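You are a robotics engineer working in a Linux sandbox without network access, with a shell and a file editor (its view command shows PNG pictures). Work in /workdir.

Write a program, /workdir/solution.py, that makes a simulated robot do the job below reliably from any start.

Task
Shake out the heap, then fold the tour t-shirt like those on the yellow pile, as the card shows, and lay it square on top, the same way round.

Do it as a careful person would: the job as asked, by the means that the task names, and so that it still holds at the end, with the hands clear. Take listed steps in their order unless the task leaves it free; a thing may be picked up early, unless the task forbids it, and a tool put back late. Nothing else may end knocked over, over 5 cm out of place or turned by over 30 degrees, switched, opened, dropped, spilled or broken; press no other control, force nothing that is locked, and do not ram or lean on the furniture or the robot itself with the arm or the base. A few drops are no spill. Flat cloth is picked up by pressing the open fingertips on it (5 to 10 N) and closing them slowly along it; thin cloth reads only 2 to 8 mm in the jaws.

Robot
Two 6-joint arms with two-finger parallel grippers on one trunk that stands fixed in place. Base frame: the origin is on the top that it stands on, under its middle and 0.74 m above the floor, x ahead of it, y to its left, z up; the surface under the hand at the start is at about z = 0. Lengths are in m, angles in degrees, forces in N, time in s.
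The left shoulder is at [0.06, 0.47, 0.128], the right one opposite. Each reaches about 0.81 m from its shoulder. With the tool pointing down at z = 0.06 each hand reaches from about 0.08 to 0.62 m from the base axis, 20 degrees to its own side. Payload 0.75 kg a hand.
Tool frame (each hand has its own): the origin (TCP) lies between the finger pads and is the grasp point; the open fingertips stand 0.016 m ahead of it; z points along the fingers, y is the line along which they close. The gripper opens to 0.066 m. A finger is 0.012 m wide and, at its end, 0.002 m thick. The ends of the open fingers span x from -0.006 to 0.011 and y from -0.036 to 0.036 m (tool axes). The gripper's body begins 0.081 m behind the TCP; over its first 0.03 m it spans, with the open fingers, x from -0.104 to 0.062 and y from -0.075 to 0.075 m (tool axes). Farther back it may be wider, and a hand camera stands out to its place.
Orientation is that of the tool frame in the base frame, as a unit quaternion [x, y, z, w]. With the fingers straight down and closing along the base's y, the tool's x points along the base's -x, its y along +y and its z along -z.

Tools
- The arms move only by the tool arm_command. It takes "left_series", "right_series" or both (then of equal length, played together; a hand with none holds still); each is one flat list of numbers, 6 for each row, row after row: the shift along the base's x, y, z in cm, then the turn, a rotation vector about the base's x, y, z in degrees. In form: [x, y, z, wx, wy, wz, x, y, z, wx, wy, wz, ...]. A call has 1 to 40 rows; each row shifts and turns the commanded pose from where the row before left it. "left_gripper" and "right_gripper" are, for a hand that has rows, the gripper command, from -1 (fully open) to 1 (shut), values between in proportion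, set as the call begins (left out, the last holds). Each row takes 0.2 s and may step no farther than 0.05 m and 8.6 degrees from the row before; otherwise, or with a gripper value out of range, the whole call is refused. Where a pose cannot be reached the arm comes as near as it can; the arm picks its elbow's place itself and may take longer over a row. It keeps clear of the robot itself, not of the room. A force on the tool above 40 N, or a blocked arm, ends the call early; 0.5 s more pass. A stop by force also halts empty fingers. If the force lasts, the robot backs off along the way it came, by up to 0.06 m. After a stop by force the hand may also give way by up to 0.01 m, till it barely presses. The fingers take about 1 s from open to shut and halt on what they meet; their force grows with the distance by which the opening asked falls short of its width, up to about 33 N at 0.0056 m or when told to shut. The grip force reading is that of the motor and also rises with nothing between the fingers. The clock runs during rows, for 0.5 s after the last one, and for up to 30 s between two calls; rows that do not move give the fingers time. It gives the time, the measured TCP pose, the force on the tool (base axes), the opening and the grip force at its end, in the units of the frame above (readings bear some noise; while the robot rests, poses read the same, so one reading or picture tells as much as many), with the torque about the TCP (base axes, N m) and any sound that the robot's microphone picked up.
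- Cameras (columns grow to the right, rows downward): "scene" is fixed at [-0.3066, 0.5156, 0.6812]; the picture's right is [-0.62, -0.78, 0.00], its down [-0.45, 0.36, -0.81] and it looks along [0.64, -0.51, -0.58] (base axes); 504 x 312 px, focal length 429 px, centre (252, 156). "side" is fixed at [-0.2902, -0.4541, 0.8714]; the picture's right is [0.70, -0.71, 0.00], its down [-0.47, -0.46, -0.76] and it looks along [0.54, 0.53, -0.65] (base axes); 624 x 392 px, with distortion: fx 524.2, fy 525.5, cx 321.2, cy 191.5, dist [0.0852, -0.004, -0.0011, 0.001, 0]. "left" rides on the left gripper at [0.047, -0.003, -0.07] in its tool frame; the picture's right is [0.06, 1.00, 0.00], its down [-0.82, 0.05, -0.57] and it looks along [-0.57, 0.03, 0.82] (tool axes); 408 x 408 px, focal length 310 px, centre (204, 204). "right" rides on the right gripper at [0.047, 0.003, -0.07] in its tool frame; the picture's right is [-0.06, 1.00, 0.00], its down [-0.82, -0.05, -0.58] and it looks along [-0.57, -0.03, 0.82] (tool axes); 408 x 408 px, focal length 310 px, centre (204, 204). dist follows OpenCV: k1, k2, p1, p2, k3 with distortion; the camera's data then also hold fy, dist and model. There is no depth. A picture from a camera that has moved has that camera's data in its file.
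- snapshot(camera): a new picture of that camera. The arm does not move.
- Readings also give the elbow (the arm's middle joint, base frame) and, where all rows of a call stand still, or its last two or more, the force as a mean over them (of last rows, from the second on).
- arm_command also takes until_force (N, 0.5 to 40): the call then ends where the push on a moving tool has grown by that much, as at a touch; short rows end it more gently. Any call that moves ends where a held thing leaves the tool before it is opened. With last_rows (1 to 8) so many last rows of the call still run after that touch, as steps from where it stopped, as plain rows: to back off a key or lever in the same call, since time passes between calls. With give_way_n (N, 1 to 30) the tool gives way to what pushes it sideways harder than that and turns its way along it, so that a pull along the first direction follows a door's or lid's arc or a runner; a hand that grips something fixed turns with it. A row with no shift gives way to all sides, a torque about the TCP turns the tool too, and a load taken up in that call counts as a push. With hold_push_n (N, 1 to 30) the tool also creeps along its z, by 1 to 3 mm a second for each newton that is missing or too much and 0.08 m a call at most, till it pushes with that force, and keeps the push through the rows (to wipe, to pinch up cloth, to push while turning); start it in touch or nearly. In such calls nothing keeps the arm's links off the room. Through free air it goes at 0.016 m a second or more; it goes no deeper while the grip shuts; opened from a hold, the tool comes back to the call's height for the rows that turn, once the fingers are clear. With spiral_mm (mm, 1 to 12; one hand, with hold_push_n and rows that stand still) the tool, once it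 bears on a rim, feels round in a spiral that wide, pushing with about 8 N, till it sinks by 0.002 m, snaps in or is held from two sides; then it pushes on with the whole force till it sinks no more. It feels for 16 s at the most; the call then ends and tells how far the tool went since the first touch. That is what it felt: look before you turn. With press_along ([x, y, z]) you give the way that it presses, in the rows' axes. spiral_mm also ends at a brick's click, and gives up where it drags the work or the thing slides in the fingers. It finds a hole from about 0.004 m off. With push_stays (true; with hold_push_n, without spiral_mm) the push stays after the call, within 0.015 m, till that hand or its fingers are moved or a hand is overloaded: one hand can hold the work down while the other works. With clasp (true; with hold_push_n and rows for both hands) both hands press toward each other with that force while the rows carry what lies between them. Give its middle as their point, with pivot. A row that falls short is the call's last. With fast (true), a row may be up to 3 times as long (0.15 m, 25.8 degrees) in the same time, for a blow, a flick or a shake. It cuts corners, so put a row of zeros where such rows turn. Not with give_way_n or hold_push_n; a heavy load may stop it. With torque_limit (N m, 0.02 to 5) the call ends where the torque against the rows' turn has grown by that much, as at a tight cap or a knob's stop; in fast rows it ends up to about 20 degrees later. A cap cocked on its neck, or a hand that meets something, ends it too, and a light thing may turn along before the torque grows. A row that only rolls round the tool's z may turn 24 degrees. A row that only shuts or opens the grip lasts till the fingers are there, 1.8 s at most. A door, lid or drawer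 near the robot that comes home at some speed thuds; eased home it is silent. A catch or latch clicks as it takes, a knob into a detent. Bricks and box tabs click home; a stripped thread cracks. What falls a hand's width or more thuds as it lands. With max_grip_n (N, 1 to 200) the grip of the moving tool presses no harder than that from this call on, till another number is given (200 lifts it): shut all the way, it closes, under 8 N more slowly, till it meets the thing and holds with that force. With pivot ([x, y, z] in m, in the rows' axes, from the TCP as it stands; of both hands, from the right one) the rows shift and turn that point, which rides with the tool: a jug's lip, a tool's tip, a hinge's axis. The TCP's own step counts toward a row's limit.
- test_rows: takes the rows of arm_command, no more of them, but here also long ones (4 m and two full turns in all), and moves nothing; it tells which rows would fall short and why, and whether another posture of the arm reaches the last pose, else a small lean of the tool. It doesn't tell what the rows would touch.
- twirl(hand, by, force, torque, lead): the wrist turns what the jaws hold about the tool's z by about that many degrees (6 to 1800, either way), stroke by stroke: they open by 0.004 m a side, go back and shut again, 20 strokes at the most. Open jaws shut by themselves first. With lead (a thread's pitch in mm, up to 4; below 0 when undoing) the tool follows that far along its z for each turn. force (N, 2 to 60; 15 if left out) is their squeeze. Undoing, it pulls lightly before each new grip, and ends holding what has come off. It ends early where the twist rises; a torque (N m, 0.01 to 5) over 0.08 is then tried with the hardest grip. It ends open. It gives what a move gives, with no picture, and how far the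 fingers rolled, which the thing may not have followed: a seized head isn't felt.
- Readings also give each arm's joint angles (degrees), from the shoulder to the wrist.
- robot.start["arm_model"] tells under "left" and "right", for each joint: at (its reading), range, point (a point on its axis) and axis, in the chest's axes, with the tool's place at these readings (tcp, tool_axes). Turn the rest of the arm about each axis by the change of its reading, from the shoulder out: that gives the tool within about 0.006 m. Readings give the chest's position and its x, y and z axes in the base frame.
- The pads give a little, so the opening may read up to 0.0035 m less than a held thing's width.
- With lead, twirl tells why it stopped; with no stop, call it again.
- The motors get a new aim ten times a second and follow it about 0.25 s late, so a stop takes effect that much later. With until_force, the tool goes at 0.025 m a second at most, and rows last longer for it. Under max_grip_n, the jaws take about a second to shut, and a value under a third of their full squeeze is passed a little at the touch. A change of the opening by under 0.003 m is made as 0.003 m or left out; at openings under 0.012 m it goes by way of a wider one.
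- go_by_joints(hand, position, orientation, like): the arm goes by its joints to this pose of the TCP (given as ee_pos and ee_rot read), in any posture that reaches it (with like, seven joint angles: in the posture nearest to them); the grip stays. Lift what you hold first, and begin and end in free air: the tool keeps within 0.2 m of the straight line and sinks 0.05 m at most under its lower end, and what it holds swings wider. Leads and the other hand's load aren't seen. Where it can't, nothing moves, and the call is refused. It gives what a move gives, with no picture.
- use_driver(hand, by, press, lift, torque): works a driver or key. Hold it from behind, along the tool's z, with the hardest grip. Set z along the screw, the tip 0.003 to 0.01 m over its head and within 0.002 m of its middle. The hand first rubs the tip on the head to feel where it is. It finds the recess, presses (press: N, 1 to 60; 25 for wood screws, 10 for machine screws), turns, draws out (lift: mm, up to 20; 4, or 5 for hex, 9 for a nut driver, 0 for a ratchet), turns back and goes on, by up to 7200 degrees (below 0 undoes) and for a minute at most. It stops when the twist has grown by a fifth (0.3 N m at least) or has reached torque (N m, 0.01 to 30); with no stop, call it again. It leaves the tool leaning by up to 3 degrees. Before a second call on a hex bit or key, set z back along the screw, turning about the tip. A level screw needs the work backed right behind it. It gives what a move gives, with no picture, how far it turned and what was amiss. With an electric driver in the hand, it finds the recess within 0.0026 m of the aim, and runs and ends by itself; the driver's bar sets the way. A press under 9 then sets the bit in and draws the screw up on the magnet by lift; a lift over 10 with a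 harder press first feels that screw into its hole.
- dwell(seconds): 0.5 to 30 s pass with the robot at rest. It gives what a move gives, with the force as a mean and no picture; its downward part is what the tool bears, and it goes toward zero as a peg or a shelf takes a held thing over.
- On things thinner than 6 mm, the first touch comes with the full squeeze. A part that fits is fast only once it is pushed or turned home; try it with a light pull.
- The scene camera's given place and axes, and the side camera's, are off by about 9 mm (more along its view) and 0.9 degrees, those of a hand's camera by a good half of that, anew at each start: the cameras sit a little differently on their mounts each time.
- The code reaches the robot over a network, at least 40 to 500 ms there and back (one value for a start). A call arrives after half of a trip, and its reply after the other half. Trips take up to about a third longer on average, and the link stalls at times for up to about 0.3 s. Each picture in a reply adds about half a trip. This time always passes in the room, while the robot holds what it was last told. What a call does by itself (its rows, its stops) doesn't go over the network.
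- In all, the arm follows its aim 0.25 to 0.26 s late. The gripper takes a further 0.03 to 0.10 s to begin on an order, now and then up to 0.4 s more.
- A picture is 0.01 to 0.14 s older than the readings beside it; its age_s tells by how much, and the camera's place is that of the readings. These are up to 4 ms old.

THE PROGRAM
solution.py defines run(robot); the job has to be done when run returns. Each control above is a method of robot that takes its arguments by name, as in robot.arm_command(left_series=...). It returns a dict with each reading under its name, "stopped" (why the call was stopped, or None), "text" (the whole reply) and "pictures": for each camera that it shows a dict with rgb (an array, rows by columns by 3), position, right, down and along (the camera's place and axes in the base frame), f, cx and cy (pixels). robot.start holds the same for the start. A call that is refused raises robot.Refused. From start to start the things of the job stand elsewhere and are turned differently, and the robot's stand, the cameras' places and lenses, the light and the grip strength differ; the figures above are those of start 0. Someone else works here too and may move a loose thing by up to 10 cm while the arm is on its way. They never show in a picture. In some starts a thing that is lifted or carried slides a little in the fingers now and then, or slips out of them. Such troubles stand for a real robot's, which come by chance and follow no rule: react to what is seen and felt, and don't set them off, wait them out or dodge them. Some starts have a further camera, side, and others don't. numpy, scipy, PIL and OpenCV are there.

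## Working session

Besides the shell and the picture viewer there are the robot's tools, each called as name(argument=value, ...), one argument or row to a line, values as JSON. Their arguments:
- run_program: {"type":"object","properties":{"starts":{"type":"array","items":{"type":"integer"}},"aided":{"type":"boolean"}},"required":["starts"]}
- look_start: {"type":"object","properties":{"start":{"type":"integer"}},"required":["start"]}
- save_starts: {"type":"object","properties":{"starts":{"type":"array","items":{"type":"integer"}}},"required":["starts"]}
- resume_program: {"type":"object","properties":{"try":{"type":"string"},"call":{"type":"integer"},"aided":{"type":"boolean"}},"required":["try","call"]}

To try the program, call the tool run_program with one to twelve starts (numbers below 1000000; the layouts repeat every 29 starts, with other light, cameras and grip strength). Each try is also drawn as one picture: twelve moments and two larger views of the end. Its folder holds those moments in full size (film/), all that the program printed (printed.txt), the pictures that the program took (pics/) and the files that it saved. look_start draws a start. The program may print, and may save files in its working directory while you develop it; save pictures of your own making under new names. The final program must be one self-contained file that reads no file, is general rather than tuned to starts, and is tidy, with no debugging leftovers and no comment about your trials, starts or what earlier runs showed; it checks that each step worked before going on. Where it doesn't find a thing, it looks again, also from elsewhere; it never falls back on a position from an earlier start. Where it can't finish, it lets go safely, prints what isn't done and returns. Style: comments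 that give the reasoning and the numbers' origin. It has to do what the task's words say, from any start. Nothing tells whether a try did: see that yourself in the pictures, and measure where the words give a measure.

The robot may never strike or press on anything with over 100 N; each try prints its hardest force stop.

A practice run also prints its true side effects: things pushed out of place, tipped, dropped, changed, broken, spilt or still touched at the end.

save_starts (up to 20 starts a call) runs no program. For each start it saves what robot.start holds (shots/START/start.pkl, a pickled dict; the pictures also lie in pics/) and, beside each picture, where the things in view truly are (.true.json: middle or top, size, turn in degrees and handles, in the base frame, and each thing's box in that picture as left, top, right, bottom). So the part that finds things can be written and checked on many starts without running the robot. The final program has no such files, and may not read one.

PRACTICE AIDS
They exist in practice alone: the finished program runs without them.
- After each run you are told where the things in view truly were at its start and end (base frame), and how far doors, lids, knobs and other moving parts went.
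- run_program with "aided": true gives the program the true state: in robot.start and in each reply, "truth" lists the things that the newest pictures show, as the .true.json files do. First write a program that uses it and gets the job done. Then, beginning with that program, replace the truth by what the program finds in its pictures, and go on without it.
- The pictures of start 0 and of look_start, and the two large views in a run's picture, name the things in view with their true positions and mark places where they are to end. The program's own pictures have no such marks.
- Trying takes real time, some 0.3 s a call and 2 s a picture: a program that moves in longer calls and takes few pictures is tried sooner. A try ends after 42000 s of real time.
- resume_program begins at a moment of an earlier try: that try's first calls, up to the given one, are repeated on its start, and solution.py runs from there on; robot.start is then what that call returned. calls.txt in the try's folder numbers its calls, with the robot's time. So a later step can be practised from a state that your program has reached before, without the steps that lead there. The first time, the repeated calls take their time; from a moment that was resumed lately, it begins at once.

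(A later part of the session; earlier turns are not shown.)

```bash
cd /workdir; cat src/10_kin.py src/20_cam.py src/30_arms.py
```

```text
import itertools

import cv2
import numpy as np
from scipy.spatial import cKDTree
from scipy.spatial.transform import Rotation

HANDS = ("left", "right")
OTHER = {"left": "right", "right": "left"}
UP = np.array([0.0, 0.0, 1.0])


class Trouble(Exception):
    """A step did not have the effect that it should have had."""


# ---------------------------------------------------------------- geometry

def rx(deg):
    c, s = np.cos(np.radians(deg)), np.sin(np.radians(deg))
    return np.array([[1, 0, 0], [0, c, -s], [0, s, c]])


def ry(deg):
    c, s = np.cos(np.radians(deg)), np.sin(np.radians(deg))
    return np.array([[c, 0, s], [0, 1, 0], [-s, 0, c]])


def rz(deg):
    c, s = np.cos(np.radians(deg)), np.sin(np.radians(deg))
    return np.array([[c, -s, 0], [s, c, 0], [0, 0, 1]])


def turn(vector):
    """Rotation matrix of a rotation vector in degrees."""
    return cv2.Rodrigues(np.radians(np.asarray(vector, float)))[0]


def turn_vector(matrix):
    return Rotation.from_matrix(matrix).as_rotvec(degrees=True)


def unit(v):
    v = np.asarray(v, float)
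    return v / np.maximum(np.linalg.norm(v, axis=-1, keepdims=True), 1e-12)


def length(v):
    return np.linalg.norm(v, axis=-1)


def heading(v):
    return np.degrees(np.arctan2(v[1], v[0]))


def toward(deg):
    return rz(deg)[:2, 0]


def wrap(deg):
    return (deg + 180) % 360 - 180


def at(xy, z):
    return np.array([xy[0], xy[1], z], float)


# -------------------------------------------------------------- kinematics
# Link lengths, the upper arm's crank angle and the joint ranges are those of
# robot.start["arm_model"], less its third joint, which is locked.

SHOULDER = {"left": np.array([0.06, 0.47, 0.128]), "right": np.array([0.06, -0.47, 0.128])}
UPPER_ARM, FOREARM, HAND, CRANK = 0.3059, 0.300, 0.1997, 11.25
JOINT_LOW = np.array([-175.0, -104, 2, -175, -105, -175])
JOINT_HIGH = np.array([175.0, 70, 178, 175, 126, 175])
FLANGE = np.array([[0.0, 0, 1], [0, 1, 0], [-1, 0, 0]])
TIP = 0.016          # the fingertips stand this far ahead of the TCP
FULL_OPENING = 0.066


def links(hand, q):
    """Elbow, wrist, TCP and tool axes at the joint angles q (right-handed on both arms)."""
    fore = rz(q[0]) @ ry(q[1] + q[2] - 90)
    elbow = SHOULDER[hand] + rz(q[0]) @ ry(q[1] + CRANK)[:, 2] * UPPER_ARM
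    wrist = elbow + fore[:, 0] * FOREARM
    axes = fore @ rx(q[3]) @ ry(q[4]) @ rx(q[5]) @ FLANGE
    return elbow, wrist, wrist + axes[:, 2] * HAND, axes


def joints(hand, pos, axes):
    """Joint angles for a pose, elbow up and wrist bent forward; beyond reach, the arm is straight."""
    w = pos - axes[:, 2] * HAND - SHOULDER[hand]
    d = np.clip(length(w), 0.05, UPPER_ARM + FOREARM - 1e-6)
    raised = np.arccos((UPPER_ARM**2 + d * d - FOREARM**2) / (2 * UPPER_ARM * d))
    shoulder = np.degrees(np.arctan2(length(w[:2]), w[2]) - raised) - CRANK
    elbow = np.degrees(np.arccos((d * d - UPPER_ARM**2 - FOREARM**2) / (2 * UPPER_ARM * FOREARM))) + CRANK
    m = (rz(heading(w)) @ ry(shoulder + elbow - 90)).T @ axes @ FLANGE.T
    wrist = [np.arctan2(m[1, 0], -m[2, 0]), np.arccos(np.clip(m[0, 0], -1, 1)), np.arctan2(m[0, 1], m[0, 2])]
    return np.array([heading(w), shoulder, elbow, *np.degrees(wrist)])


# A pose is [x, y, z, out, side, roll]: the TCP, how far the fingers lean from straight down
# (away from the shoulder, and to the left of that) and their roll; at roll 0 they close across
# the arm's own upright plane. Straight lines between such poses never wind the wrist up.

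DOWN = ry(90) @ FLANGE
WRIST_REACH = UPPER_ARM + FOREARM - 0.018     # a quite straight elbow follows badly


def place(point, out=0.0, side=0.0, roll=0.0):
    return np.r_[point, out, side, roll].astype(float)


def bearing(hand, point):
    return heading(np.asarray(point)[:2] - SHOULDER[hand][:2])


def axes_of(hand, pose):
    return rz(bearing(hand, pose)) @ turn((pose[4], -pose[3], 0)) @ DOWN @ rz(pose[5])


def pose_of(hand, pos, axes):
    local = rz(-bearing(hand, pos)) @ axes
    lean = unit(np.cross(-UP, local[:, 2])) * np.degrees(np.arccos(np.clip(-local[2, 2], -1, 1)))
    return place(pos, -lean[1], lean[0], heading((DOWN.T @ turn(-lean) @ local)[:, 0]))


def beyond(hand, pose, count=6):
    """How far a pose is out of reach in metres; a degree past the range of the first joints counts 1 mm."""
    axes = axes_of(hand, pose)
    q = joints(hand, pose[:3], axes)
    past = np.maximum(JOINT_LOW + 3 - q, q - JOINT_HIGH + 3)[:count].max()
    return max(length(pose[:3] - axes[:, 2] * HAND - SHOULDER[hand]) - WRIST_REACH, past / 1000, 0)


def eased(hand, pose):
    """The pose, leaning as much farther out as its place calls for, rolled within range, or else drawn in."""
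    pose = np.array(pose, float)
    outward = pose[:3] - SHOULDER[hand]
    straight = np.degrees(np.arctan2(length(outward[:2]), -outward[2]))
    while beyond(hand, pose, 5) > 0 and pose[3] < straight - 15:    # short of the wrist's singularity
        pose[3] += 1
    rolled = pose[5] + wrap(joints(hand, pose[:3], axes_of(hand, pose))[5] - pose[5])
    pose[5] += np.clip(rolled, -170, 170) - rolled
    pose[:2] -= unit(outward[:2]) * beyond(hand, pose)
    return pose
# ----------------------------------------------------------------- cameras

# The hand cameras' nominal place and axes (right, down, along) in the tool frame.
MOUNT = {hand: (np.array([0.047, -0.003 * s, -0.070]), rz(-3.46 * s) @ ry(-35.07) @ rz(90))
         for hand, s in (("left", 1), ("right", -1))}

# Maps of the table top: rows run toward -x, columns toward -y, over all that the hands reach.
CELL = 0.002
MAP_CORNER = np.array([0.76, 0.70])
MAP_SHAPE = (440, 640)


def map_xy(cells):
    """Table coordinates of map cells given as (column, row)."""
    return MAP_CORNER - CELL * np.asarray(cells, float)[..., ::-1]


def map_cell(xy):
    return ((MAP_CORNER - np.asarray(xy, float)[..., :2]) / CELL)[..., ::-1]


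class Picture:
    """A picture without lens distortion, with the pose of its camera as given and as corrected."""

    def __init__(self, name, data, opening=FULL_OPENING):
        self.name, self.opening = name, opening
        # Pixel centres lie at whole numbers here, so the given centre moves by half a pixel.
        self.lens = np.array([[data["f"], 0, data["cx"] - 0.5],
                              [0, data.get("fy", data["f"]), data["cy"] - 0.5], [0, 0, 1]])
        self.rgb = np.ascontiguousarray(data["rgb"], dtype=np.uint8)
        if data.get("dist") is not None:
            self.rgb = cv2.undistort(self.rgb, self.lens, np.asarray(data["dist"], float))
        u, _, vt = np.linalg.svd(np.column_stack([data["right"], data["down"], data["along"]]))
        self.given = np.asarray(data["position"], float), u @ vt
        self.pos, self.axes = self.given

    def project(self, points):
        p = (np.asarray(points) - self.pos) @ self.axes @ self.lens.T
        return p[..., :2] / np.maximum(p[..., 2:], 1e-4)

    def rays(self, pixels):
        p = (np.asarray(pixels, float) - self.lens[:2, 2]) / np.diag(self.lens)[:2]
        return p @ self.axes[:, :2].T + self.axes[:, 2]

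    def on_plane(self, pixels, point=(0, 0, 0), normal=UP):
        d = self.rays(pixels)
        return self.pos + d * ((point - self.pos) @ normal / (d @ normal))[..., None]

    def onto(self, image, origin, column_step, row_step, shape):
        """The image as it falls on a plane in the room; nothing from behind the camera."""
        h = self.lens @ self.axes.T @ np.column_stack([column_step, row_step, origin - self.pos])
        out = cv2.warpPerspective(image, h, shape[::-1], flags=cv2.INTER_LINEAR | cv2.WARP_INVERSE_MAP)
        out[h[2, 0] * np.arange(shape[1]) + h[2, 1] * np.arange(shape[0])[:, None] + h[2, 2] < 0.02] = 0
        return out

    def on_map(self, image, z=0.0):
        return self.onto(image, at(MAP_CORNER, z), (0, -CELL, 0), (-CELL, 0, 0), MAP_SHAPE)


def blur(image, sigma):
    return cv2.GaussianBlur(np.asarray(image, np.float32), (0, 0), sigma)


def disc(radius):
    return cv2.getStructuringElement(cv2.MORPH_ELLIPSE, (2 * radius + 1, 2 * radius + 1))


def grow(mask, radius):
    return cv2.dilate(mask.astype(np.uint8), disc(radius)) > 0


def shrink(mask, radius):
    return cv2.erode(mask.astype(np.uint8), disc(radius)) > 0


def grain(picture):
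    """The wood's grain as a map of even contrast, and where bare wood is seen."""
    top = picture.on_map(picture.rgb).astype(np.float32) + 1
    soft = blur(top, 1)
    saturation = 1 - soft[..., 2] / soft[..., 0]
    # Robot, card and floor are grey; of the rest, the wood is the least saturated large part.
    wood = (saturation > 0.25) & (soft[..., 0] > 50)
    if wood.any():
        wood &= abs(saturation - np.percentile(saturation[wood], 35)) < 0.1
    wood = shrink(wood, 3).astype(np.float32)
    shade = np.log(top[..., 1] + top[..., 2] + top[..., 0]) * wood
    band = (blur(shade, 0.9) / (blur(wood, 0.9) + 1e-3) - blur(shade, 4) / (blur(wood, 4) + 1e-3)) * wood
    return band / np.sqrt(cv2.blur(band * band, (27, 27)) + 1e-5), wood


def grain_matches(first, second, search, most=40, half=24):
    """Table points in two grain maps that show the same patch of wood, search cells apart at most."""
    shared = cv2.blur(first[1] * second[1], (2 * half, 2 * half))
    edge = half + search
    spots = np.argwhere(shared[edge:-edge:half, edge:-edge:half] > 0.75) * half + edge
    found = []
    for r, c in spots[np.linspace(0, len(spots) - 1, min(most, len(spots))).astype(int)]:
        score = cv2.matchTemplate(second[0][r - edge:r + edge, c - edge:c + edge],
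                                  first[0][r - half:r + half, c - half:c + half], cv2.TM_CCOEFF_NORMED)
        i, j = np.unravel_index(score.argmax(), score.shape)
        if score[i, j] > 0.5 and 0 < min(i, j) and max(i, j) < 2 * search:
            peak = [0.5 * (s[0] - s[2]) / (s[0] - 2 * s[1] + s[2] - 1e-9)
                    for s in (score[i, j - 1:j + 2], score[i - 1:i + 2, j])]
            found.append([at(map_xy((c, r)), 0), at(map_xy(np.array([c + j, r + i]) - search + peak), 0)])
    return np.array(found).reshape(-1, 2, 3)


def table_point_slopes(picture, pixels):
    """Table points under pixels, and their change with the camera's shift (m) and turn (degrees)."""
    points = picture.on_plane(pixels)
    arm = points - picture.pos
    moved = np.concatenate([np.broadcast_to(np.eye(3), (len(arm), 3, 3)),
                            np.radians(np.cross(np.eye(3), arm[:, None]))], axis=1)
    slopes = moved[..., :2] - moved[..., 2:] * (arm[:, None, :2] / arm[:, None, 2:])
    return points[:, :2], slopes.transpose(0, 2, 1)


def fingertip_pixels(pictures):
    """For each open finger, the innermost column and the topmost row of its dark outline."""
    red = np.median([p.rgb[..., 0] for p in pictures], axis=0).astype(np.float32)
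    # Open fingers come in from both sides at mid height and leave the middle free.
    level = (np.median(red[100:180, 140:270]) + np.median(red[190:230, np.r_[15:45, 363:393]])) / 2
    parts = cv2.connectedComponents((cv2.resize(red, None, fx=4, fy=4) < level).astype(np.uint8))[1]
    found = []
    for sign, column in ((1, 30), (-1, 378)):
        v, u = (np.array(np.nonzero(parts == parts[4 * 205, 4 * column])) + 0.5) / 4 - 0.5
        found += [sign * np.sort(sign * u)[-20:].mean(), np.sort(v)[:20].mean()]
    return np.array(found)


class Calibration:
    """What is off in the arms' readings and the cameras' mounts, found from the wood's grain.

    All cameras see the same table top, so all their maps of it have to agree. The
    unknowns of an arm are its joints' zeros, a shift of the whole arm and its
    camera's mount; those of a fixed camera are its shift and turn. Their spreads (degrees
    and metres) follow the tolerances in the robot's description.
    """
    ARM_SPREAD = np.r_[0.4, 0.25, 0.25, 2.5, 1.5, 1.5, [0.0015] * 3, [0.005] * 3, [0.4] * 3]
    FIXED_SPREAD = np.r_[[0.007] * 3, [0.7] * 3]
    PLAY = np.r_[[0.0005] * 3, [0.1] * 3]     # what is left over in any one hand picture

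    def __init__(self, names):
        self.errors = {n: np.zeros(len(self.ARM_SPREAD) if n in HANDS else 6) for n in names}

    def true_tool(self, hand, pos, axes, e=None):
        """Where the tool truly is when it reads pos and axes."""
        e = self.errors[hand] if e is None else e
        q = joints(hand, pos, axes)
        true_pos, true_axes = links(hand, q + e[:6])[2:]
        return pos + true_pos - links(hand, q)[2] + e[6:9], true_axes

    def reading_for(self, hand, pos, axes):
        """What the tool has to read in order to be truly at pos and axes."""
        read_pos, read_axes = pos, axes
        for _ in range(2):
            got_pos, got_axes = self.true_tool(hand, read_pos, read_axes)
            read_pos, read_axes = read_pos + pos - got_pos, axes @ got_axes.T @ read_axes
        return read_pos, read_axes

    def mount(self, hand, e=None):
        e = self.errors[hand] if e is None else e
        return MOUNT[hand][0] + e[9:12], turn(e[12:]) @ MOUNT[hand][1]

    def camera(self, picture, e=None):
        e = self.errors[picture.name] if e is None else e
        pos, axes = picture.given
        if picture.name not in HANDS:
            return pos + e[:3], turn(e[3:]) @ axes
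        tool = axes @ MOUNT[picture.name][1].T
        pos, tool = self.true_tool(picture.name, pos - tool @ MOUNT[picture.name][0], tool, e)
        offset, axes = self.mount(picture.name, e)
        return pos + tool @ offset, tool @ axes

    def correct(self, picture):
        picture.pos, picture.axes = self.camera(picture)
        return picture

    def tip_pixels(self, picture, e):
        """What fingertip_pixels should give: the two corners of each finger's 12 mm wide end."""
        offset, axes = self.mount(picture.name, e)
        corners = np.array([[x, y * FULL_OPENING / 2, TIP] for y in (-1, 1) for x in (-0.004, 0.008)])
        p = (corners - offset) @ axes @ picture.lens.T
        return p[[0, 1, 2, 3], [0, 1, 0, 1]] / p[:, 2]

    def fit(self, pictures):
        """Adjust all unknowns to the pictures; returns the number of matches and their median miss."""
        tips = {h: fingertip_pixels([p for p in pictures if p.name == h]) for h in HANDS}
        play = np.zeros((len(pictures), 6))
        # 6 degrees seen from 0.4 m are 21 cells; once roughly fitted, a short search is safer.
        for search in (22, 6):
            maps = [grain(p) for p in pictures]
            pairs = []
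            for i, first in enumerate(pictures):
                for j, second in enumerate(pictures[:i]):
                    m = grain_matches(maps[i], maps[j], search)
                    if len(m) > 2:
                        pairs.append((i, first.project(m[:, 0]), j, second.project(m[:, 1])))
            if not pairs:
                return 0, np.inf
            for tolerance in np.geomspace(search * CELL / 2, 0.001, 5):
                misses = self.improve(pictures, pairs, tips, play, tolerance)
        return len(misses), float(np.median(misses))

    def improve(self, pictures, pairs, tips, play, tolerance):
        """One Gauss-Newton step, in which matches that miss by more than the tolerance count little."""
        names, n = list(self.errors), 6 * len(pictures)
        ends = n + np.cumsum([len(self.errors[k]) for k in names])
        part = {k: slice(end - len(self.errors[k]), end) for k, end in zip(names, ends)}
        spread = np.concatenate([self.PLAY * (1 if p.name in HANDS else 0.01) for p in pictures]
                                + [self.ARM_SPREAD if k in HANDS else self.FIXED_SPREAD for k in names])
        chain = np.eye(n, len(spread)) * spread    # camera poses by unknowns, in units of their spread
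        for i, p in enumerate(pictures):
            pos, axes = self.camera(p)
            moved = [self.camera(p, self.errors[p.name] + d) for d in np.diag(0.1 * spread[part[p.name]])]
            chain[6 * i:6 * i + 6, part[p.name]] = 10 * np.hstack(
                [[m[0] - pos for m in moved], turn_vector([m[1] @ axes.T for m in moved])]).T
        normal, pull, misses = np.zeros((n, n)), np.zeros(n), []
        for i, first, j, second in pairs:
            (a, da), (b, db) = table_point_slopes(pictures[i], first), table_point_slopes(pictures[j], second)
            misses += list(length(a - b))
            weight = 1 / np.hypot(tolerance, length(a - b))
            slopes = (np.concatenate([da, -db], axis=2) * weight[:, None, None]).reshape(-1, 12)
            index = np.r_[6 * i:6 * i + 6, 6 * j:6 * j + 6]
            normal[np.ix_(index, index)] += slopes.T @ slopes
            pull[index] += slopes.T @ ((a - b) * weight[:, None]).ravel()
        state = np.concatenate([play.ravel()] + [self.errors[k] for k in names]) / spread
        normal, pull = chain.T @ normal @ chain + np.eye(len(state)), chain.T @ pull + state
        for hand in HANDS:
            p, e = next(p for p in pictures if p.name == hand), self.errors[hand]
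            now = self.tip_pixels(p, e)
            slopes = 10 * np.array([self.tip_pixels(p, e + d) - now for d in np.diag(0.1 * self.ARM_SPREAD)]).T
            if abs(now - tips[hand]).max() < 60:    # farther off than any mount: not the fingers
                normal[part[hand], part[hand]] += slopes.T @ slopes / 4
                pull[part[hand]] += slopes.T @ (now - tips[hand]) / 4
        state = (state - np.linalg.solve(normal, pull)) * spread
        play[:] = state[:n].reshape(-1, 6)
        self.errors = {k: state[part[k]] for k in names}
        for p, rest in zip(pictures, play):
            pos, axes = self.camera(p)
            p.pos, p.axes = pos + rest[:3], turn(rest[3:]) @ axes
        return misses
# -------------------------------------------------------------------- room

class Room:
    """What the arms have to keep clear of: card, pile, table, the cameras' post and each other."""
    MARGIN = 0.012
    # Balls (x, y, z, radius in tool axes) that fill the gripper's extents as described.
    GRIPPER = np.array([[0, -0.053, -0.098, 0.022], [0, 0.053, -0.098, 0.022], [0.037, 0, -0.1, 0.025],
                        [-0.078, 0, -0.103, 0.027], [-0.04, 0, -0.108, 0.03], [0, 0, -0.115, 0.037],
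                        [0, 0, -0.16, 0.037], [0, -0.035, -0.045, 0.016], [0, 0.035, -0.045, 0.016]])
    POST, POST_FOOT, ARM_FOOT = 0.025, 0.05, 0.095      # radii
    # Small steps of a pose that count alike: leaning is preferred to leaving the place.
    STEPS = np.diag([0.0005, 0.0005, 0, 1, 1, 0])[[0, 1, 3, 4]]

    def __init__(self, solid=((9.0, 9.0, 0.0),)):
        self.solid = cKDTree(solid)

    def balls(self, hand, pose):
        axes = axes_of(hand, pose)
        elbow, wrist = links(hand, joints(hand, pose[:3], axes))[:2]
        return (np.vstack([pose[:3] + self.GRIPPER[:, :3] @ axes.T, np.linspace(wrist, elbow, 10)]),
                np.r_[self.GRIPPER[:, 3], np.full(10, 0.035)])

    def gap(self, poses):
        """The least clearance of one or both arms; the fingertips themselves may touch."""
        balls = {h: self.balls(h, p) for h, p in poses.items()}
        gaps = []
        for hand, (points, radii) in balls.items():
            post = length(points[:, :2]) - np.where(points[:, 2] < 0.08, self.POST_FOOT, self.POST)
            foot = np.where(points[:, 2] < 0.19, length(points[:, :2] - SHOULDER[hand][:2]) - self.ARM_FOOT, 1)
            gaps.append((np.min([post, foot, points[:, 2], self.solid.query(points)[0]], axis=0) - radii).min())
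        return min(*gaps, self.between(*balls.values()))

    @staticmethod
    def between(first, second=None):
        return (length(first[0][:, None] - second[0]) - first[1][:, None] - second[1]).min() if second else np.inf

    def cleared(self, poses, movable):
        """The poses, with those of the movable hands leaned and shifted till they are in reach and clear."""
        poses = {h: eased(h, p) if h in movable else p for h, p in poses.items()}
        for _ in range(12):
            gap = self.gap(poses)
            if gap > self.MARGIN - 0.002:
                break
            gains = np.array([[self.gap({**poses, h: eased(h, poses[h] + s)}) - gap for s in self.STEPS]
                              for h in movable])
            if not gains.any():
                break
            steps = gains * min((self.MARGIN - gap) / (gains**2).sum(), 8 / abs(gains).max())
            poses.update({h: eased(h, poses[h] + s @ self.STEPS) for h, s in zip(movable, steps)})
        return poses


# -------------------------------------------------------------------- arms

ROW = 0.2                           # seconds
PLAIN_ROW, FAST_ROW = (0.049, 8.4), (0.147, 25.0)     # a little under the limits of a row
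BRISK, CALM, GENTLE = 0.45, 0.24, 0.12    # speeds in m/s


class Arms:
    """Both arms, with the poses that they were last sent to, all in true (calibrated) terms."""

    def __init__(self, robot):
        self.robot, self.reply = robot, robot.start
        self.calibration = Calibration(set(robot.start["pictures"]) | set(HANDS))
        self.room = Room()
        self.opening = {h: robot.start[h + "_width"] for h in HANDS}
        self.aim, self.pose = {}, {}
        self.take_readings()

    def take_readings(self):
        """After a stop the robot aims at where its hands are, and so must the next rows."""
        self.aim = {h: (np.array(self.reply[h + "_ee_pos"], float),
                        Rotation.from_quat(self.reply[h + "_ee_rot"]).as_matrix()) for h in HANDS}
        self.update_poses()

    def update_poses(self):
        self.pose = {h: pose_of(h, *self.calibration.true_tool(h, *self.aim[h])) for h in HANDS}

    def width(self, hand):
        return self.reply[hand + "_width"]

    def holds(self, hand):
        """Empty shut jaws read 0, and cloth in them 2 mm or more."""
        return self.opening[hand] == 0 and self.width(hand) > 0.0007

    def move(self):
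        return Move(self)

    def play(self, paths, openings):
        """Run one row for each pose of the paths; returns why the robot stopped, if it did."""
        moving = [h for h in HANDS if h in openings or np.ptp(paths[h], axis=0).any()]
        aims = {h: [self.aim[h]] + [self.calibration.reading_for(h, p[:3], axes_of(h, p)) for p in paths[h][1:]]
                for h in moving or HANDS}
        rows = np.array([[np.r_[b[0] - a[0], turn_vector(b[1] @ a[1].T)] for a, b in zip(aim, aim[1:])]
                         for aim in aims.values()])
        steps = np.stack([length(rows[..., :3]), length(rows[..., 3:])], axis=-1).max(axis=0)
        options = {"fast": True} if (steps > PLAIN_ROW).any() else {}
        parts = np.maximum(np.ceil((steps / FAST_ROW).max(axis=1)), 1).astype(int)
        rows = np.repeat(rows / parts[:, None], parts, axis=1) * [100, 100, 100, 1, 1, 1]
        options.update({h + "_gripper": 1 - 2 * w / FULL_OPENING for h, w in openings.items()})
        self.opening.update(openings)
        text = ""
        for first in range(0, rows.shape[1], 40):
            series = {h + "_series": r[first:first + 40].ravel().round(4).tolist() for h, r in zip(aims, rows)}
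            self.reply = self.robot.arm_command(**series, **options)
            text += self.reply["text"]
            if self.reply["stopped"]:
                self.take_readings()
                return self.reply["stopped"]
        for hand in aims:
            self.aim[hand], self.pose[hand] = aims[hand][-1], paths[hand][-1]
            if hand + " hand out of reach" in text:
                self.anchor(hand)
        return None

    def anchor(self, hand):
        """A row that falls short shifts all that follow it; a move by joints sets the aim right again."""
        pos, axes = self.aim[hand]
        try:
            self.reply = self.robot.go_by_joints(
                hand=hand, position=pos.tolist(), orientation=Rotation.from_matrix(axes).as_quat().tolist(),
                like=list(self.reply[hand + "_joint angles"]))
        except self.robot.Refused:
            self.take_readings()


class Move:
    """Legs of a movement of both hands, gathered so that they run without a halt between them."""

    def __init__(self, arms):
        self.arms = arms
        self.paths = {h: [arms.pose[h]] for h in HANDS}
        self.last = dict(arms.pose)

    def to(self, goals, speed=BRISK, rows=None):
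        """A straight leg to a pose, or to a point with the fingers as they are, for each hand named."""
        room, named = self.arms.room, list(goals)
        self.last.update({h: np.r_[g, self.last[h][len(g):]] for h, g in goals.items()})
        first = {h: path[-1] for h, path in self.paths.items()}
        final = room.cleared({**first, **{h: self.last[h] for h in named}}, named)
        steps = {h: final[h] - first[h] for h in HANDS}
        if rows is None:
            rows = max(int(np.ceil(max(length(s[:3]) / (speed * ROW), length(s[3:]) / 21, 0.1)))
                       for s in steps.values())
        for k in range(1, rows + 1):
            poses = room.cleared({h: first[h] + steps[h] * k / rows for h in HANDS}, named)
            for hand in HANDS:
                self.paths[hand].append(poses[hand])
        return self

    def by(self, shift, hands=HANDS, speed=BRISK, rows=None):
        return self.to({h: self.last[h][:3] + shift for h in hands}, speed, rows)

    def wait(self, seconds):
        for path in self.paths.values():
            path += [path[-1]] * round(seconds / ROW)
        return self

    def run(self, openings=None):
        return self.arms.play(self.paths, openings or {})


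def fingertips(axes, opening):
    """The corners of both fingers' ends, from the TCP."""
    return np.array([[x, y * opening / 2, TIP] for x in (-0.004, 0.008) for y in (-1, 1)]) @ axes.T


def touching(hand, xy, axes, opening):
    """The pose with the middle between the fingertips over xy and the lowest of them on the table."""
    tips = fingertips(axes, opening)
    return pose_of(hand, at(xy - tips.mean(axis=0)[:2], -tips[:, 2].min()), axes)


def raised(poses, height):
    return {h: p + [0, 0, height, 0, 0, 0] for h, p in poses.items()}


def viewing(hand, point, target, roll):
    """The pose at point, near the roll given, that shows the target just clear of the fingertips."""
    offset, camera = MOUNT[hand]
    axes = axes_of(hand, place(point, roll=roll))
    for _ in range(3):
        sight = unit(target - point - axes @ offset)
        axes = turn(np.degrees(np.cross(axes @ camera @ unit((0, -0.2, 1)), sight))) @ axes
    pose = pose_of(hand, point, axes)
    pose[5] = roll
    return pose
```

```bash
cd /workdir; cat src/40_see.py src/50_table.py src/60_hands.py src/70_job.py
```

```text
# ------------------------------------------------------------------ seeing

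GRID = map_xy(np.indices(MAP_SHAPE)[::-1].transpose(1, 2, 0))     # table coordinates of all map cells
NORMAL_WEIGHT = 0.015     # when outlines are compared, 10 degrees between them count as 2.6 mm


def yellowness(rgb):
    """Log of green over blue, which shade leaves alone: grey 0, wood near 0.4, the shirts over 0.7."""
    soft = blur(rgb, 0.7) + 6
    return np.log(soft[..., 1] / soft[..., 2])


def polygon(corners):
    mask = np.zeros(MAP_SHAPE, np.uint8)
    cv2.fillPoly(mask, [np.round(map_cell(corners) * 16).astype(np.int32)], 1, shift=4)
    return mask > 0


def patches(mask):
    """The connected parts of a mask with their holes filled, largest first."""
    outlines = cv2.findContours(mask.astype(np.uint8), cv2.RETR_EXTERNAL, cv2.CHAIN_APPROX_NONE)[0]
    return [cv2.drawContours(np.zeros(mask.shape, np.uint8), [c], 0, 1, -1) > 0
            for c in sorted(outlines, key=cv2.contourArea, reverse=True)[:6] if cv2.contourArea(c) > 12]


def area(mask):
    return mask.sum() * CELL**2


def distance_to(mask):
    return cv2.distanceTransform((~mask).astype(np.uint8), cv2.DIST_L2, 5) * CELL


def sample(image, xy):
    """A map's values at table points."""
    cells = np.clip(np.round(map_cell(xy)).astype(int), 0, np.subtract(MAP_SHAPE[::-1], 1))
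    return image[cells[..., 1], cells[..., 0]]


class Eyes:
    """Takes pictures and tells cloth from wood in them."""

    def __init__(self, arms):
        self.arms = arms
        self.fixed = [n for n in arms.robot.start["pictures"] if n not in HANDS]
        self.wood = {}

    def snap(self, *names):
        shots = [Picture(n, self.arms.robot.snapshot(camera=n)["pictures"][n]) for n in names]
        return [self.arms.calibration.correct(p) for p in shots]

    def learn_wood(self, pictures):
        """Each camera has its own colour cast: take the commonest tint within the arms' reach."""
        near = length(GRID - (0.3, 0.0)) < 0.33
        for name in {p.name for p in pictures}:
            tints = np.concatenate([p.on_map(yellowness(p.rgb))[near] for p in pictures if p.name == name])
            counts, edges = np.histogram(tints, np.arange(0.24, 0.6, 0.02))
            self.wood[name] = edges[counts.argmax()] + 0.01

    def excess(self, picture):
        return yellowness(picture.rgb) - self.wood[picture.name]

    def top(self, pictures, z=0.003):
        return Top([(p, self.excess(p)) for p in pictures], z)

    def prints(self, picture, z):
        """Pixels of the round prints in a picture: holes in the yellow that are 8 cm across."""
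        outlines, nesting = cv2.findContours((self.excess(picture) > 0.1).astype(np.uint8),
                                             cv2.RETR_CCOMP, cv2.CHAIN_APPROX_NONE)
        found = []
        for k, outline in enumerate(outlines):
            if nesting[0, k, 3] >= 0 and len(outline) > 30:
                rim = picture.on_plane(outline[:, 0], UP * z)[:, :2].astype(np.float32)
                centre, radius = cv2.minEnclosingCircle(rim)
                if 0.03 < radius < 0.055 and cv2.contourArea(rim) > 0.65 * np.pi * radius**2:
                    moments = cv2.moments(rim)
                    found.append(picture.project(at((moments["m10"], moments["m01"]), 0) / moments["m00"] + UP * z))
        return found


class Top:
    """The table from above, put together from pictures as if all in them lay at the height z."""

    def __init__(self, views, z):
        total, tint = np.full(MAP_SHAPE, 1e-6, np.float32), np.zeros(MAP_SHAPE, np.float32)
        self.rgb = np.zeros(MAP_SHAPE + (3,), np.float32)
        self.bare = np.zeros(MAP_SHAPE, bool)
        for picture, excess in views:
            # Robot, card and print are greyer than wood; their blurred rims would pass for wood.
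            clear = picture.on_map(shrink(excess > -0.11, 3).astype(np.float32), z) > 0.99
            here = picture.on_map(excess, z)
            self.bare |= clear & (here < 0.1)
            # The steepest view counts by far the most, as it shifts raised cloth the least.
            weight = clear * np.exp(-5 * length(GRID - picture.pos[:2]) / picture.pos[2]).astype(np.float32)
            total += weight
            tint += weight * here
            self.rgb += weight[..., None] * picture.on_map(picture.rgb, z)
        self.seen = total > 2e-6
        self.rgb /= total[..., None]
        self.bare = grow(shrink(self.bare, 1), 1)
        self.yellow = (tint / total > 0.19) & ~self.bare     # halfway between wood and cloth


class Patch:
    """A piece of cloth seen from above: its mask, and its outline with the outward normals."""

    def __init__(self, mask, top):
        self.mask, self.top = mask, top
        found = cv2.findContours(mask.astype(np.uint8), cv2.RETR_EXTERNAL, cv2.CHAIN_APPROX_NONE)[0]
        cells = max(found, key=len)[:, 0]
        self.outline = map_xy(cells)
        normals = unit(sample(np.dstack(np.gradient(blur(mask, 2))), self.outline))
        # Where something hides the cloth, the mask's outline is not the cloth's edge.
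        true = sample(grow(top.bare, 3), self.outline)
        self.edge, self.normals = (self.outline + normals * CELL / 2)[true], normals[true]
        self.points = GRID[mask]
        self.centre = self.points.mean(axis=0)
        self.search = cKDTree(np.c_[self.edge, NORMAL_WEIGHT * self.normals])

    def tip_toward(self, direction, near=None, within=np.inf):
        """The point that sticks out farthest in a direction, of those near a place."""
        points = self.outline if near is None else self.outline[length(self.outline - near) < within]
        return points[np.argmax(points @ direction)] if len(points) else None

    def farthest_from(self, xy):
        return self.outline[np.argmax(length(self.outline - xy))]

    def outward_at(self, tip):
        """The heading in which a corner points."""
        near = length(self.points - tip)
        return heading(tip - self.points[near < near.min() + 0.05].mean(axis=0))


class Lie:
    """How a flat thing lies: its origin and the heading of its v axis; u runs to the right of v."""

    def __init__(self, origin, way):
        self.origin, self.way = np.asarray(origin, float), way
        self.axes = rz(way - 90)[:2, :2]

    def place(self, uv):
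        return self.origin + np.asarray(uv) @ self.axes.T

    def local(self, xy):
        return (np.asarray(xy) - self.origin) @ self.axes


class Shape:
    """A symmetric outline, given by the corners of its right half from the bottom up."""
    SPACING = 0.005

    def __init__(self, half):
        self.corners = np.vstack([half, np.array(half)[::-1] * (-1, 1)])
        points, normals = [], []
        for a, b in zip(self.corners, np.roll(self.corners, -1, axis=0)):
            n = max(round(length(b - a) / self.SPACING), 1)
            points += [a + (b - a) * (k + 0.5) / n for k in range(n)]
            normals += [unit((b - a)[::-1] * (1, -1))] * n
        self.points, self.normals = np.array(points), np.array(normals)

    def misses(self, lie, patch):
        """For each point of the shape, how far the nearest edge point is, and which it is."""
        return patch.search.query(np.c_[lie.place(self.points), NORMAL_WEIGHT * self.normals @ lie.axes.T])

    def matched(self, lie, patch):
        """The length of outline that the patch's edge follows."""
        return np.exp(-(self.misses(lie, patch)[0] / 0.008)**2).sum() * self.SPACING

    def refined(self, lie, patch, tolerances=(0.02, 0.014, 0.01, 0.01, 0.008, 0.008)):
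        """The lie, moved step by step onto the parts of the edge that are near."""
        for tolerance in tolerances:
            miss, nearest = self.misses(lie, patch)
            weight = np.exp(-(miss / tolerance)**2)
            slopes = np.c_[self.normals, (self.points[:, ::-1] * (-1, 1) * self.normals).sum(axis=1)]
            off = ((lie.local(patch.edge[nearest]) - self.points) * self.normals).sum(axis=1)
            step = np.linalg.solve(slopes.T * weight @ slopes + np.diag([1, 1, 0.02]), slopes.T * weight @ off)
            lie = Lie(lie.place(step[:2]), lie.way + np.degrees(step[2]))
        return lie

    def fitted(self, patch, ways):
        """The lie, of about these headings, that matches most of the edge.

        Each edge point votes for where the shape's middle would be if it were
        a point of the shape with the same normal.
        """
        middle, found = self.points.mean(axis=0), []
        points, normals = patch.edge[::3], patch.normals[::3]
        bins = np.arange(-0.24, 0.241, 0.008)
        for way in ways:
            axes = Lie((0, 0), way).axes
            i, j = np.nonzero(normals @ axes @ self.normals.T > 0.97)
            votes = points[i] - (self.points[j] - middle) @ axes.T - patch.centre
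            counts = blur(np.histogram2d(*votes.T, bins=(bins, bins))[0], 0.7)
            peak = bins[list(np.unravel_index(counts.argmax(), counts.shape))] + 0.004
            found.append((counts.max(), Lie(patch.centre + peak - axes @ middle, way)))
        best = [self.refined(lie, patch) for _, lie in sorted(found, key=lambda f: -f[0])[:12]]
        return max(best, key=lambda lie: self.matched(lie, patch))
# ---------------------------------------------------------- shirt and table

# The flat shirt in metres, as measured from above: u across from the middle, v up from the hem.
HEM, SLEEVE = np.array([0.168, 0.0]), np.array([0.271, 0.365])
SHIRT_LENGTH = 0.472
SHIRT = Shape([HEM, (0.168, 0.285), (0.218, 0.272), SLEEVE, (0.165, 0.437), (0.063, SHIRT_LENGTH), (0.025, 0.459)])
PRINT = np.array([0.0, 0.318])


class Pile:
    """The folded shirts: how the top one lies (v toward its collar), its size and its height."""

    def __init__(self, eyes, pictures):
        self.label = self.find_label(eyes, pictures)
        self.height = self.label[2]
        top = eyes.top(pictures, self.height)
        patch = Patch(next(m for m in patches(top.yellow) if sample(m, self.label)), top)
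        centre, sides, angle = cv2.minAreaRect(patch.outline.astype(np.float32))
        # The print sits toward the fold, away from the collar.
        quarter = max(range(4), key=lambda k: toward(angle + 90 * k) @ (centre - self.label[:2]))
        self.length, self.width = sides[quarter % 2], sides[1 - quarter % 2]
        if not 0.8 * SHIRT_LENGTH < 2 * self.length < 1.2 * SHIRT_LENGTH:
            raise Trouble("the pile is not seen whole")
        # The corners are rounded, so the sides lie some 3 mm inside the rectangle round them.
        u, v = self.width / 2 - 0.004, self.length / 2 - 0.003
        self.lie = Shape([(u, -v), (u, v)]).refined(Lie(centre, angle + 90 * quarter), patch)

    @staticmethod
    def find_label(eyes, pictures):
        """The point, 1.5 to 12 cm above the table, at which most sight lines to a print meet."""
        lines = [(p.pos, unit(p.rays(pixel))) for p in pictures for pixel in eyes.prints(p, 0.04)]
        origins, rays = np.reshape(lines, (-1, 2, 3)).transpose(1, 0, 2)
        across = np.eye(3) - rays[:, :, None] * rays[:, None]

        def meeting(used):
            return np.linalg.solve(across[used].sum(axis=0), np.einsum("kij,kj->i", across[used], origins[used]))

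        points = [meeting([i, j]) for i in range(len(rays)) for j in range(i) if rays[i] @ rays[j] < 0.98]
        groups = [length(np.einsum("kij,kj->ki", across, p - origins)) < 0.005 for p in points if 0.015 < p[2] < 0.12]
        if max(map(sum, groups), default=0) < 2:
            raise Trouble("the pile is not found")
        return meeting(max(groups, key=sum))

    def mask(self, margin):
        return polygon(self.lie.place(np.array([[1, 1], [1, -1], [-1, -1], [-1, 1]])
                                      * (self.width / 2 + margin, self.length / 2 + margin)))


class Table:
    """Where the table is free, and the place on it at which the shirt can lie flat."""

    def __init__(self, pile, top):
        self.pile = pile
        free = top.seen.copy()
        for mask in patches(top.yellow):
            free |= mask
        free = shrink(grow(free, 6), 4) & ~pile.mask(0.006)
        self.space = distance_to(~free) - distance_to(free)
        # What hides the wood beyond the work area is the card, which leans back by 20 degrees.
        card = ~free & ~pile.mask(0.02) & (GRID[..., 0] > 0.4) & (abs(GRID[..., 1]) < 0.4)
        foot = GRID[::4, ::4][card[::4, ::4]]
        self.room = Room([at(p + (0.34 * z, 0), z) for z in np.arange(0, 0.28, 0.018) for p in foot]
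                         + [at(p, pile.height) for p in GRID[::4, ::4][pile.mask(0)[::4, ::4]]])
        self.layout = self.find_layout()

    def find_layout(self):
        """The hem goes toward the right arm, which has to reach its corners, the sleeves to the left arm."""
        origins = np.mgrid[0.16:0.36:0.005, -0.12:0.1:0.005].reshape(2, -1).T
        found = []
        for way in range(74, 107, 4):
            points = origins[:, None] + Lie((0, 0), way).place(SHIRT.points[::2])
            spare = sample(self.space, points).min(axis=1)
            worth = np.minimum(spare, 0.025) + 0.2 * np.minimum(spare, 0.05) - 0.1 * origins[:, 1] - abs(way - 92) / 3000
            found.append((worth.max(), Lie(origins[worth.argmax()], way)))
        return max(found, key=lambda f: f[0])[1]
# ---------------------------------------------------------------- pinching

PRESS = 0.003       # aiming this far under the table makes the soft joints press with 5 to 10 N
RELEASE = 0.03      # wider open, low fingers would drag the cloth apart


class Spot:
    """Where to pinch, along which heading (give or take the slack) and from which opening."""

    def __init__(self, xy, closing, opening, slack):
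        self.xy, self.closing, self.opening, self.slack = np.asarray(xy, float), closing, opening, slack
        self.unroll = 0.0      # by how much the wrist will have to roll back afterwards

    def choices(self, room, hand):
        """Poses for the pinch with their cost, best first.

        Both fingertips have to bear, so the tool may lean about its closing line only.
        """
        found = []
        for off in range(-self.slack, self.slack + 1, 15):
            for flip in (0, 180):
                upright = rz(self.closing + off + flip - 90) @ DOWN
                for lean in range(-36, 37, 6):
                    pose = touching(hand, self.xy, turn(upright[:, 1] * lean) @ upright, self.opening)
                    if abs(pose[5]) < 166 and beyond(hand, pose) == 0 and room.gap({hand: pose}) > room.MARGIN:
                        later = abs(pose[5] - self.unroll)
                        winding = 0.05 * (abs(pose[5]) + later) + max(later - 160, 0)
                        found.append((abs(off) + 0.7 * abs(lean) + winding, pose))
        return sorted(found, key=lambda f: f[0])


def bound_for(spots, ends):
    """Tell the spots of both hands where they will be carried to."""
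    turned = wrap(heading(ends["left"] - ends["right"]) - heading(spots["left"].xy - spots["right"].xy))
    for hand, spot in spots.items():
        spot.unroll = turned - bearing(hand, ends[hand]) + bearing(hand, spot.xy)
    return spots


def pinch_poses(room, spots):
    """The best poses for one hand's spot or both hands' spots, or None if there are none."""
    options = [[(cost, h, pose, room.balls(h, pose)) for cost, pose in s.choices(room, h)] for h, s in spots.items()]
    for choice in sorted(itertools.product(*options), key=lambda c: sum(option[0] for option in c)):
        if room.between(*(option[3] for option in choice)) > room.MARGIN:
            return {hand: pose for _, hand, pose, _ in choice}
    return None


class Hands:
    """Pinching cloth, carrying it and letting it go."""

    def __init__(self, arms):
        self.arms = arms
        self.pinched, self.held = {}, {}      # the poses and the fingertips' places at the last pinch

    def pinch(self, spots, z=0.0):
        """Press the open fingertips on the cloth and shut them; a hand with no spot keeps out of the way."""
        arms = self.arms
        poses = pinch_poses(arms.room, spots)
        if poses is None:
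            raise Trouble("the cloth is out of reach")
        poses = raised(poses, z)
        idle = {h: PARK[h] for h in HANDS if h not in spots and not arms.holds(h)}
        move = arms.move().to({**idle, **raised(poses, 0.09)}).to(raised(poses, 0.012), rows=2)
        stopped = move.to(raised(poses, -PRESS), rows=1).wait(ROW).run({h: s.opening for h, s in spots.items()})
        if stopped:
            raise Trouble("a hand met something on its way to the cloth")
        arms.move().wait(ROW).run({h: 0 for h in spots})
        self.pinched = dict(arms.pose)
        self.held = {h: (p[:3] + TIP * axes_of(h, p)[:, 2])[:2] for h, p in self.pinched.items()}
        self.check(*spots)

    def check(self, *hands):
        if self.arms.reply["stopped"] or not all(map(self.arms.holds, hands)):
            raise Trouble("the cloth is not held" if not self.arms.reply["stopped"] else self.arms.reply["stopped"])

    def carrying(self, hand, xy, z, turned=0.0, lean=(0.0, 0.0)):
        """The pose with the fingertips at xy and z, turned by so much since the pinch.

        lean is the way in which the fingers point, seen from above, times their angle from upright.
        """
        first = self.pinched[hand]
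        roll = np.clip(first[5] + bearing(hand, xy) - bearing(hand, first) - turned, -165, 165)
        pose = eased(hand, place(at(xy, z + TIP), *(lean @ rz(bearing(hand, xy))[:2, :2]), roll))
        pose[:3] += TIP * (-UP - axes_of(hand, pose)[:, 2])
        return pose

    def pair(self, centre, way, span, z, tilt=0.0, lean=(0.0, 0.0)):
        """Poses for both hands, the left one lying toward way from the right one and higher by tilt."""
        turned = wrap(way - heading(self.held["left"] - self.held["right"]))
        return {h: self.carrying(h, centre + k * span * toward(way), z + k * tilt, turned, lean)
                for h, k in zip(HANDS, (0.5, -0.5))}

    def let_go(self):
        """Open a little, let the cloth sink out of the jaws and draw the fingers back off it."""
        arms = self.arms
        low = [h for h in HANDS if arms.pose[h][2] < 0.14 or arms.opening[h] == 0]
        if low:
            move = arms.move().wait(ROW)
            move.to({h: arms.pose[h][:3] - 0.05 * axes_of(h, arms.pose[h])[:, 2] for h in low}, rows=2)
            move.by(UP * 0.07, low, rows=1).run({h: max(arms.opening[h], RELEASE) for h in low})
# --------------------------------------------------------------------- job

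# Poses from which the two hand cameras together see all of the table between pile, card and edge.
LOOK = {"left": place((0.37, 0.31, 0.49), 38, -9, -162), "right": place((0.18, -0.04, 0.48), 48, 24, 148)}
PARK = {"left": place((0.35, 0.42, 0.3), roll=-90), "right": place((0.28, -0.33, 0.3), roll=90)}
# Views of the table with much lean and roll between them, which the calibration needs.
SURVEY = {"left": [place((0.3, 0.3, 0.25), -20), place((0.33, 0.1, 0.22), -10), place((0.33, 0.1, 0.22), roll=-80),
                   place((0.2, 0.2, 0.42), 30, 0, -165), place((0.45, 0.44, 0.42), 35, 0, -165), LOOK["left"]],
          "right": [place((0.3, -0.35, 0.25), -20), place((0.3, -0.2, 0.22), -10), place((0.3, -0.2, 0.22), roll=80),
                    place((0.33, -0.17, 0.42), 30, 0, 165), place((0.1, -0.22, 0.42), 30, 0, 165), LOOK["right"]]}


class Job:
    def __init__(self, robot):
        self.arms = Arms(robot)
        self.eyes, self.hands = Eyes(self.arms), Hands(self.arms)
        self.table = None

    def survey(self):
        """Calibrate, and find the pile, the card, the free table and the heap."""
        pictures = []
        for poses in zip(*SURVEY.values()):
            self.arms.move().to(dict(zip(HANDS, poses))).run()
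            pictures += self.eyes.snap(*HANDS)
        fixed = self.eyes.snap(*self.eyes.fixed)
        self.fit = self.arms.calibration.fit(pictures + fixed)
        self.arms.update_poses()
        self.eyes.learn_wood(pictures + fixed)
        top = self.eyes.top(pictures)
        # The pile covers more of the table than the heap does, and shows its print.
        places = [GRID[mask].mean(axis=0) for mask in patches(top.yellow) if area(mask) > 0.015]
        self.table = Table(self.find_pile(places), top)
        self.arms.room = self.table.room
        return self.shirt_in(pictures)

    def find_pile(self, places):
        """Look at each place from two sides, and from two more if need be."""
        for xy in places:
            pictures = []
            for shift in ((0.08, 0.02), (-0.06, 0.0), (0.02, 0.08), (0.06, -0.06)):
                self.arms.move().to({"right": viewing("right", at(xy + shift, 0.38), at(xy, 0.04), 160)}).run()
                pictures += self.eyes.snap("right")
                try:
                    return Pile(self.eyes, pictures)
                except Trouble:
                    continue
        raise Trouble("the pile is not found")

    def shirt_in(self, pictures):
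        top = self.eyes.top(pictures)
        found = patches(top.yellow & ~self.table.pile.mask(0.015))
        if not found:
            raise Trouble("the shirt is not in sight")
        return Patch(found[0], top)

    def look(self):
        """Let go of all and look at the shirt from above."""
        self.hands.let_go()
        self.arms.move().to(LOOK).run({h: FULL_OPENING for h in HANDS})
        return self.shirt_in(self.eyes.snap(*HANDS))
```

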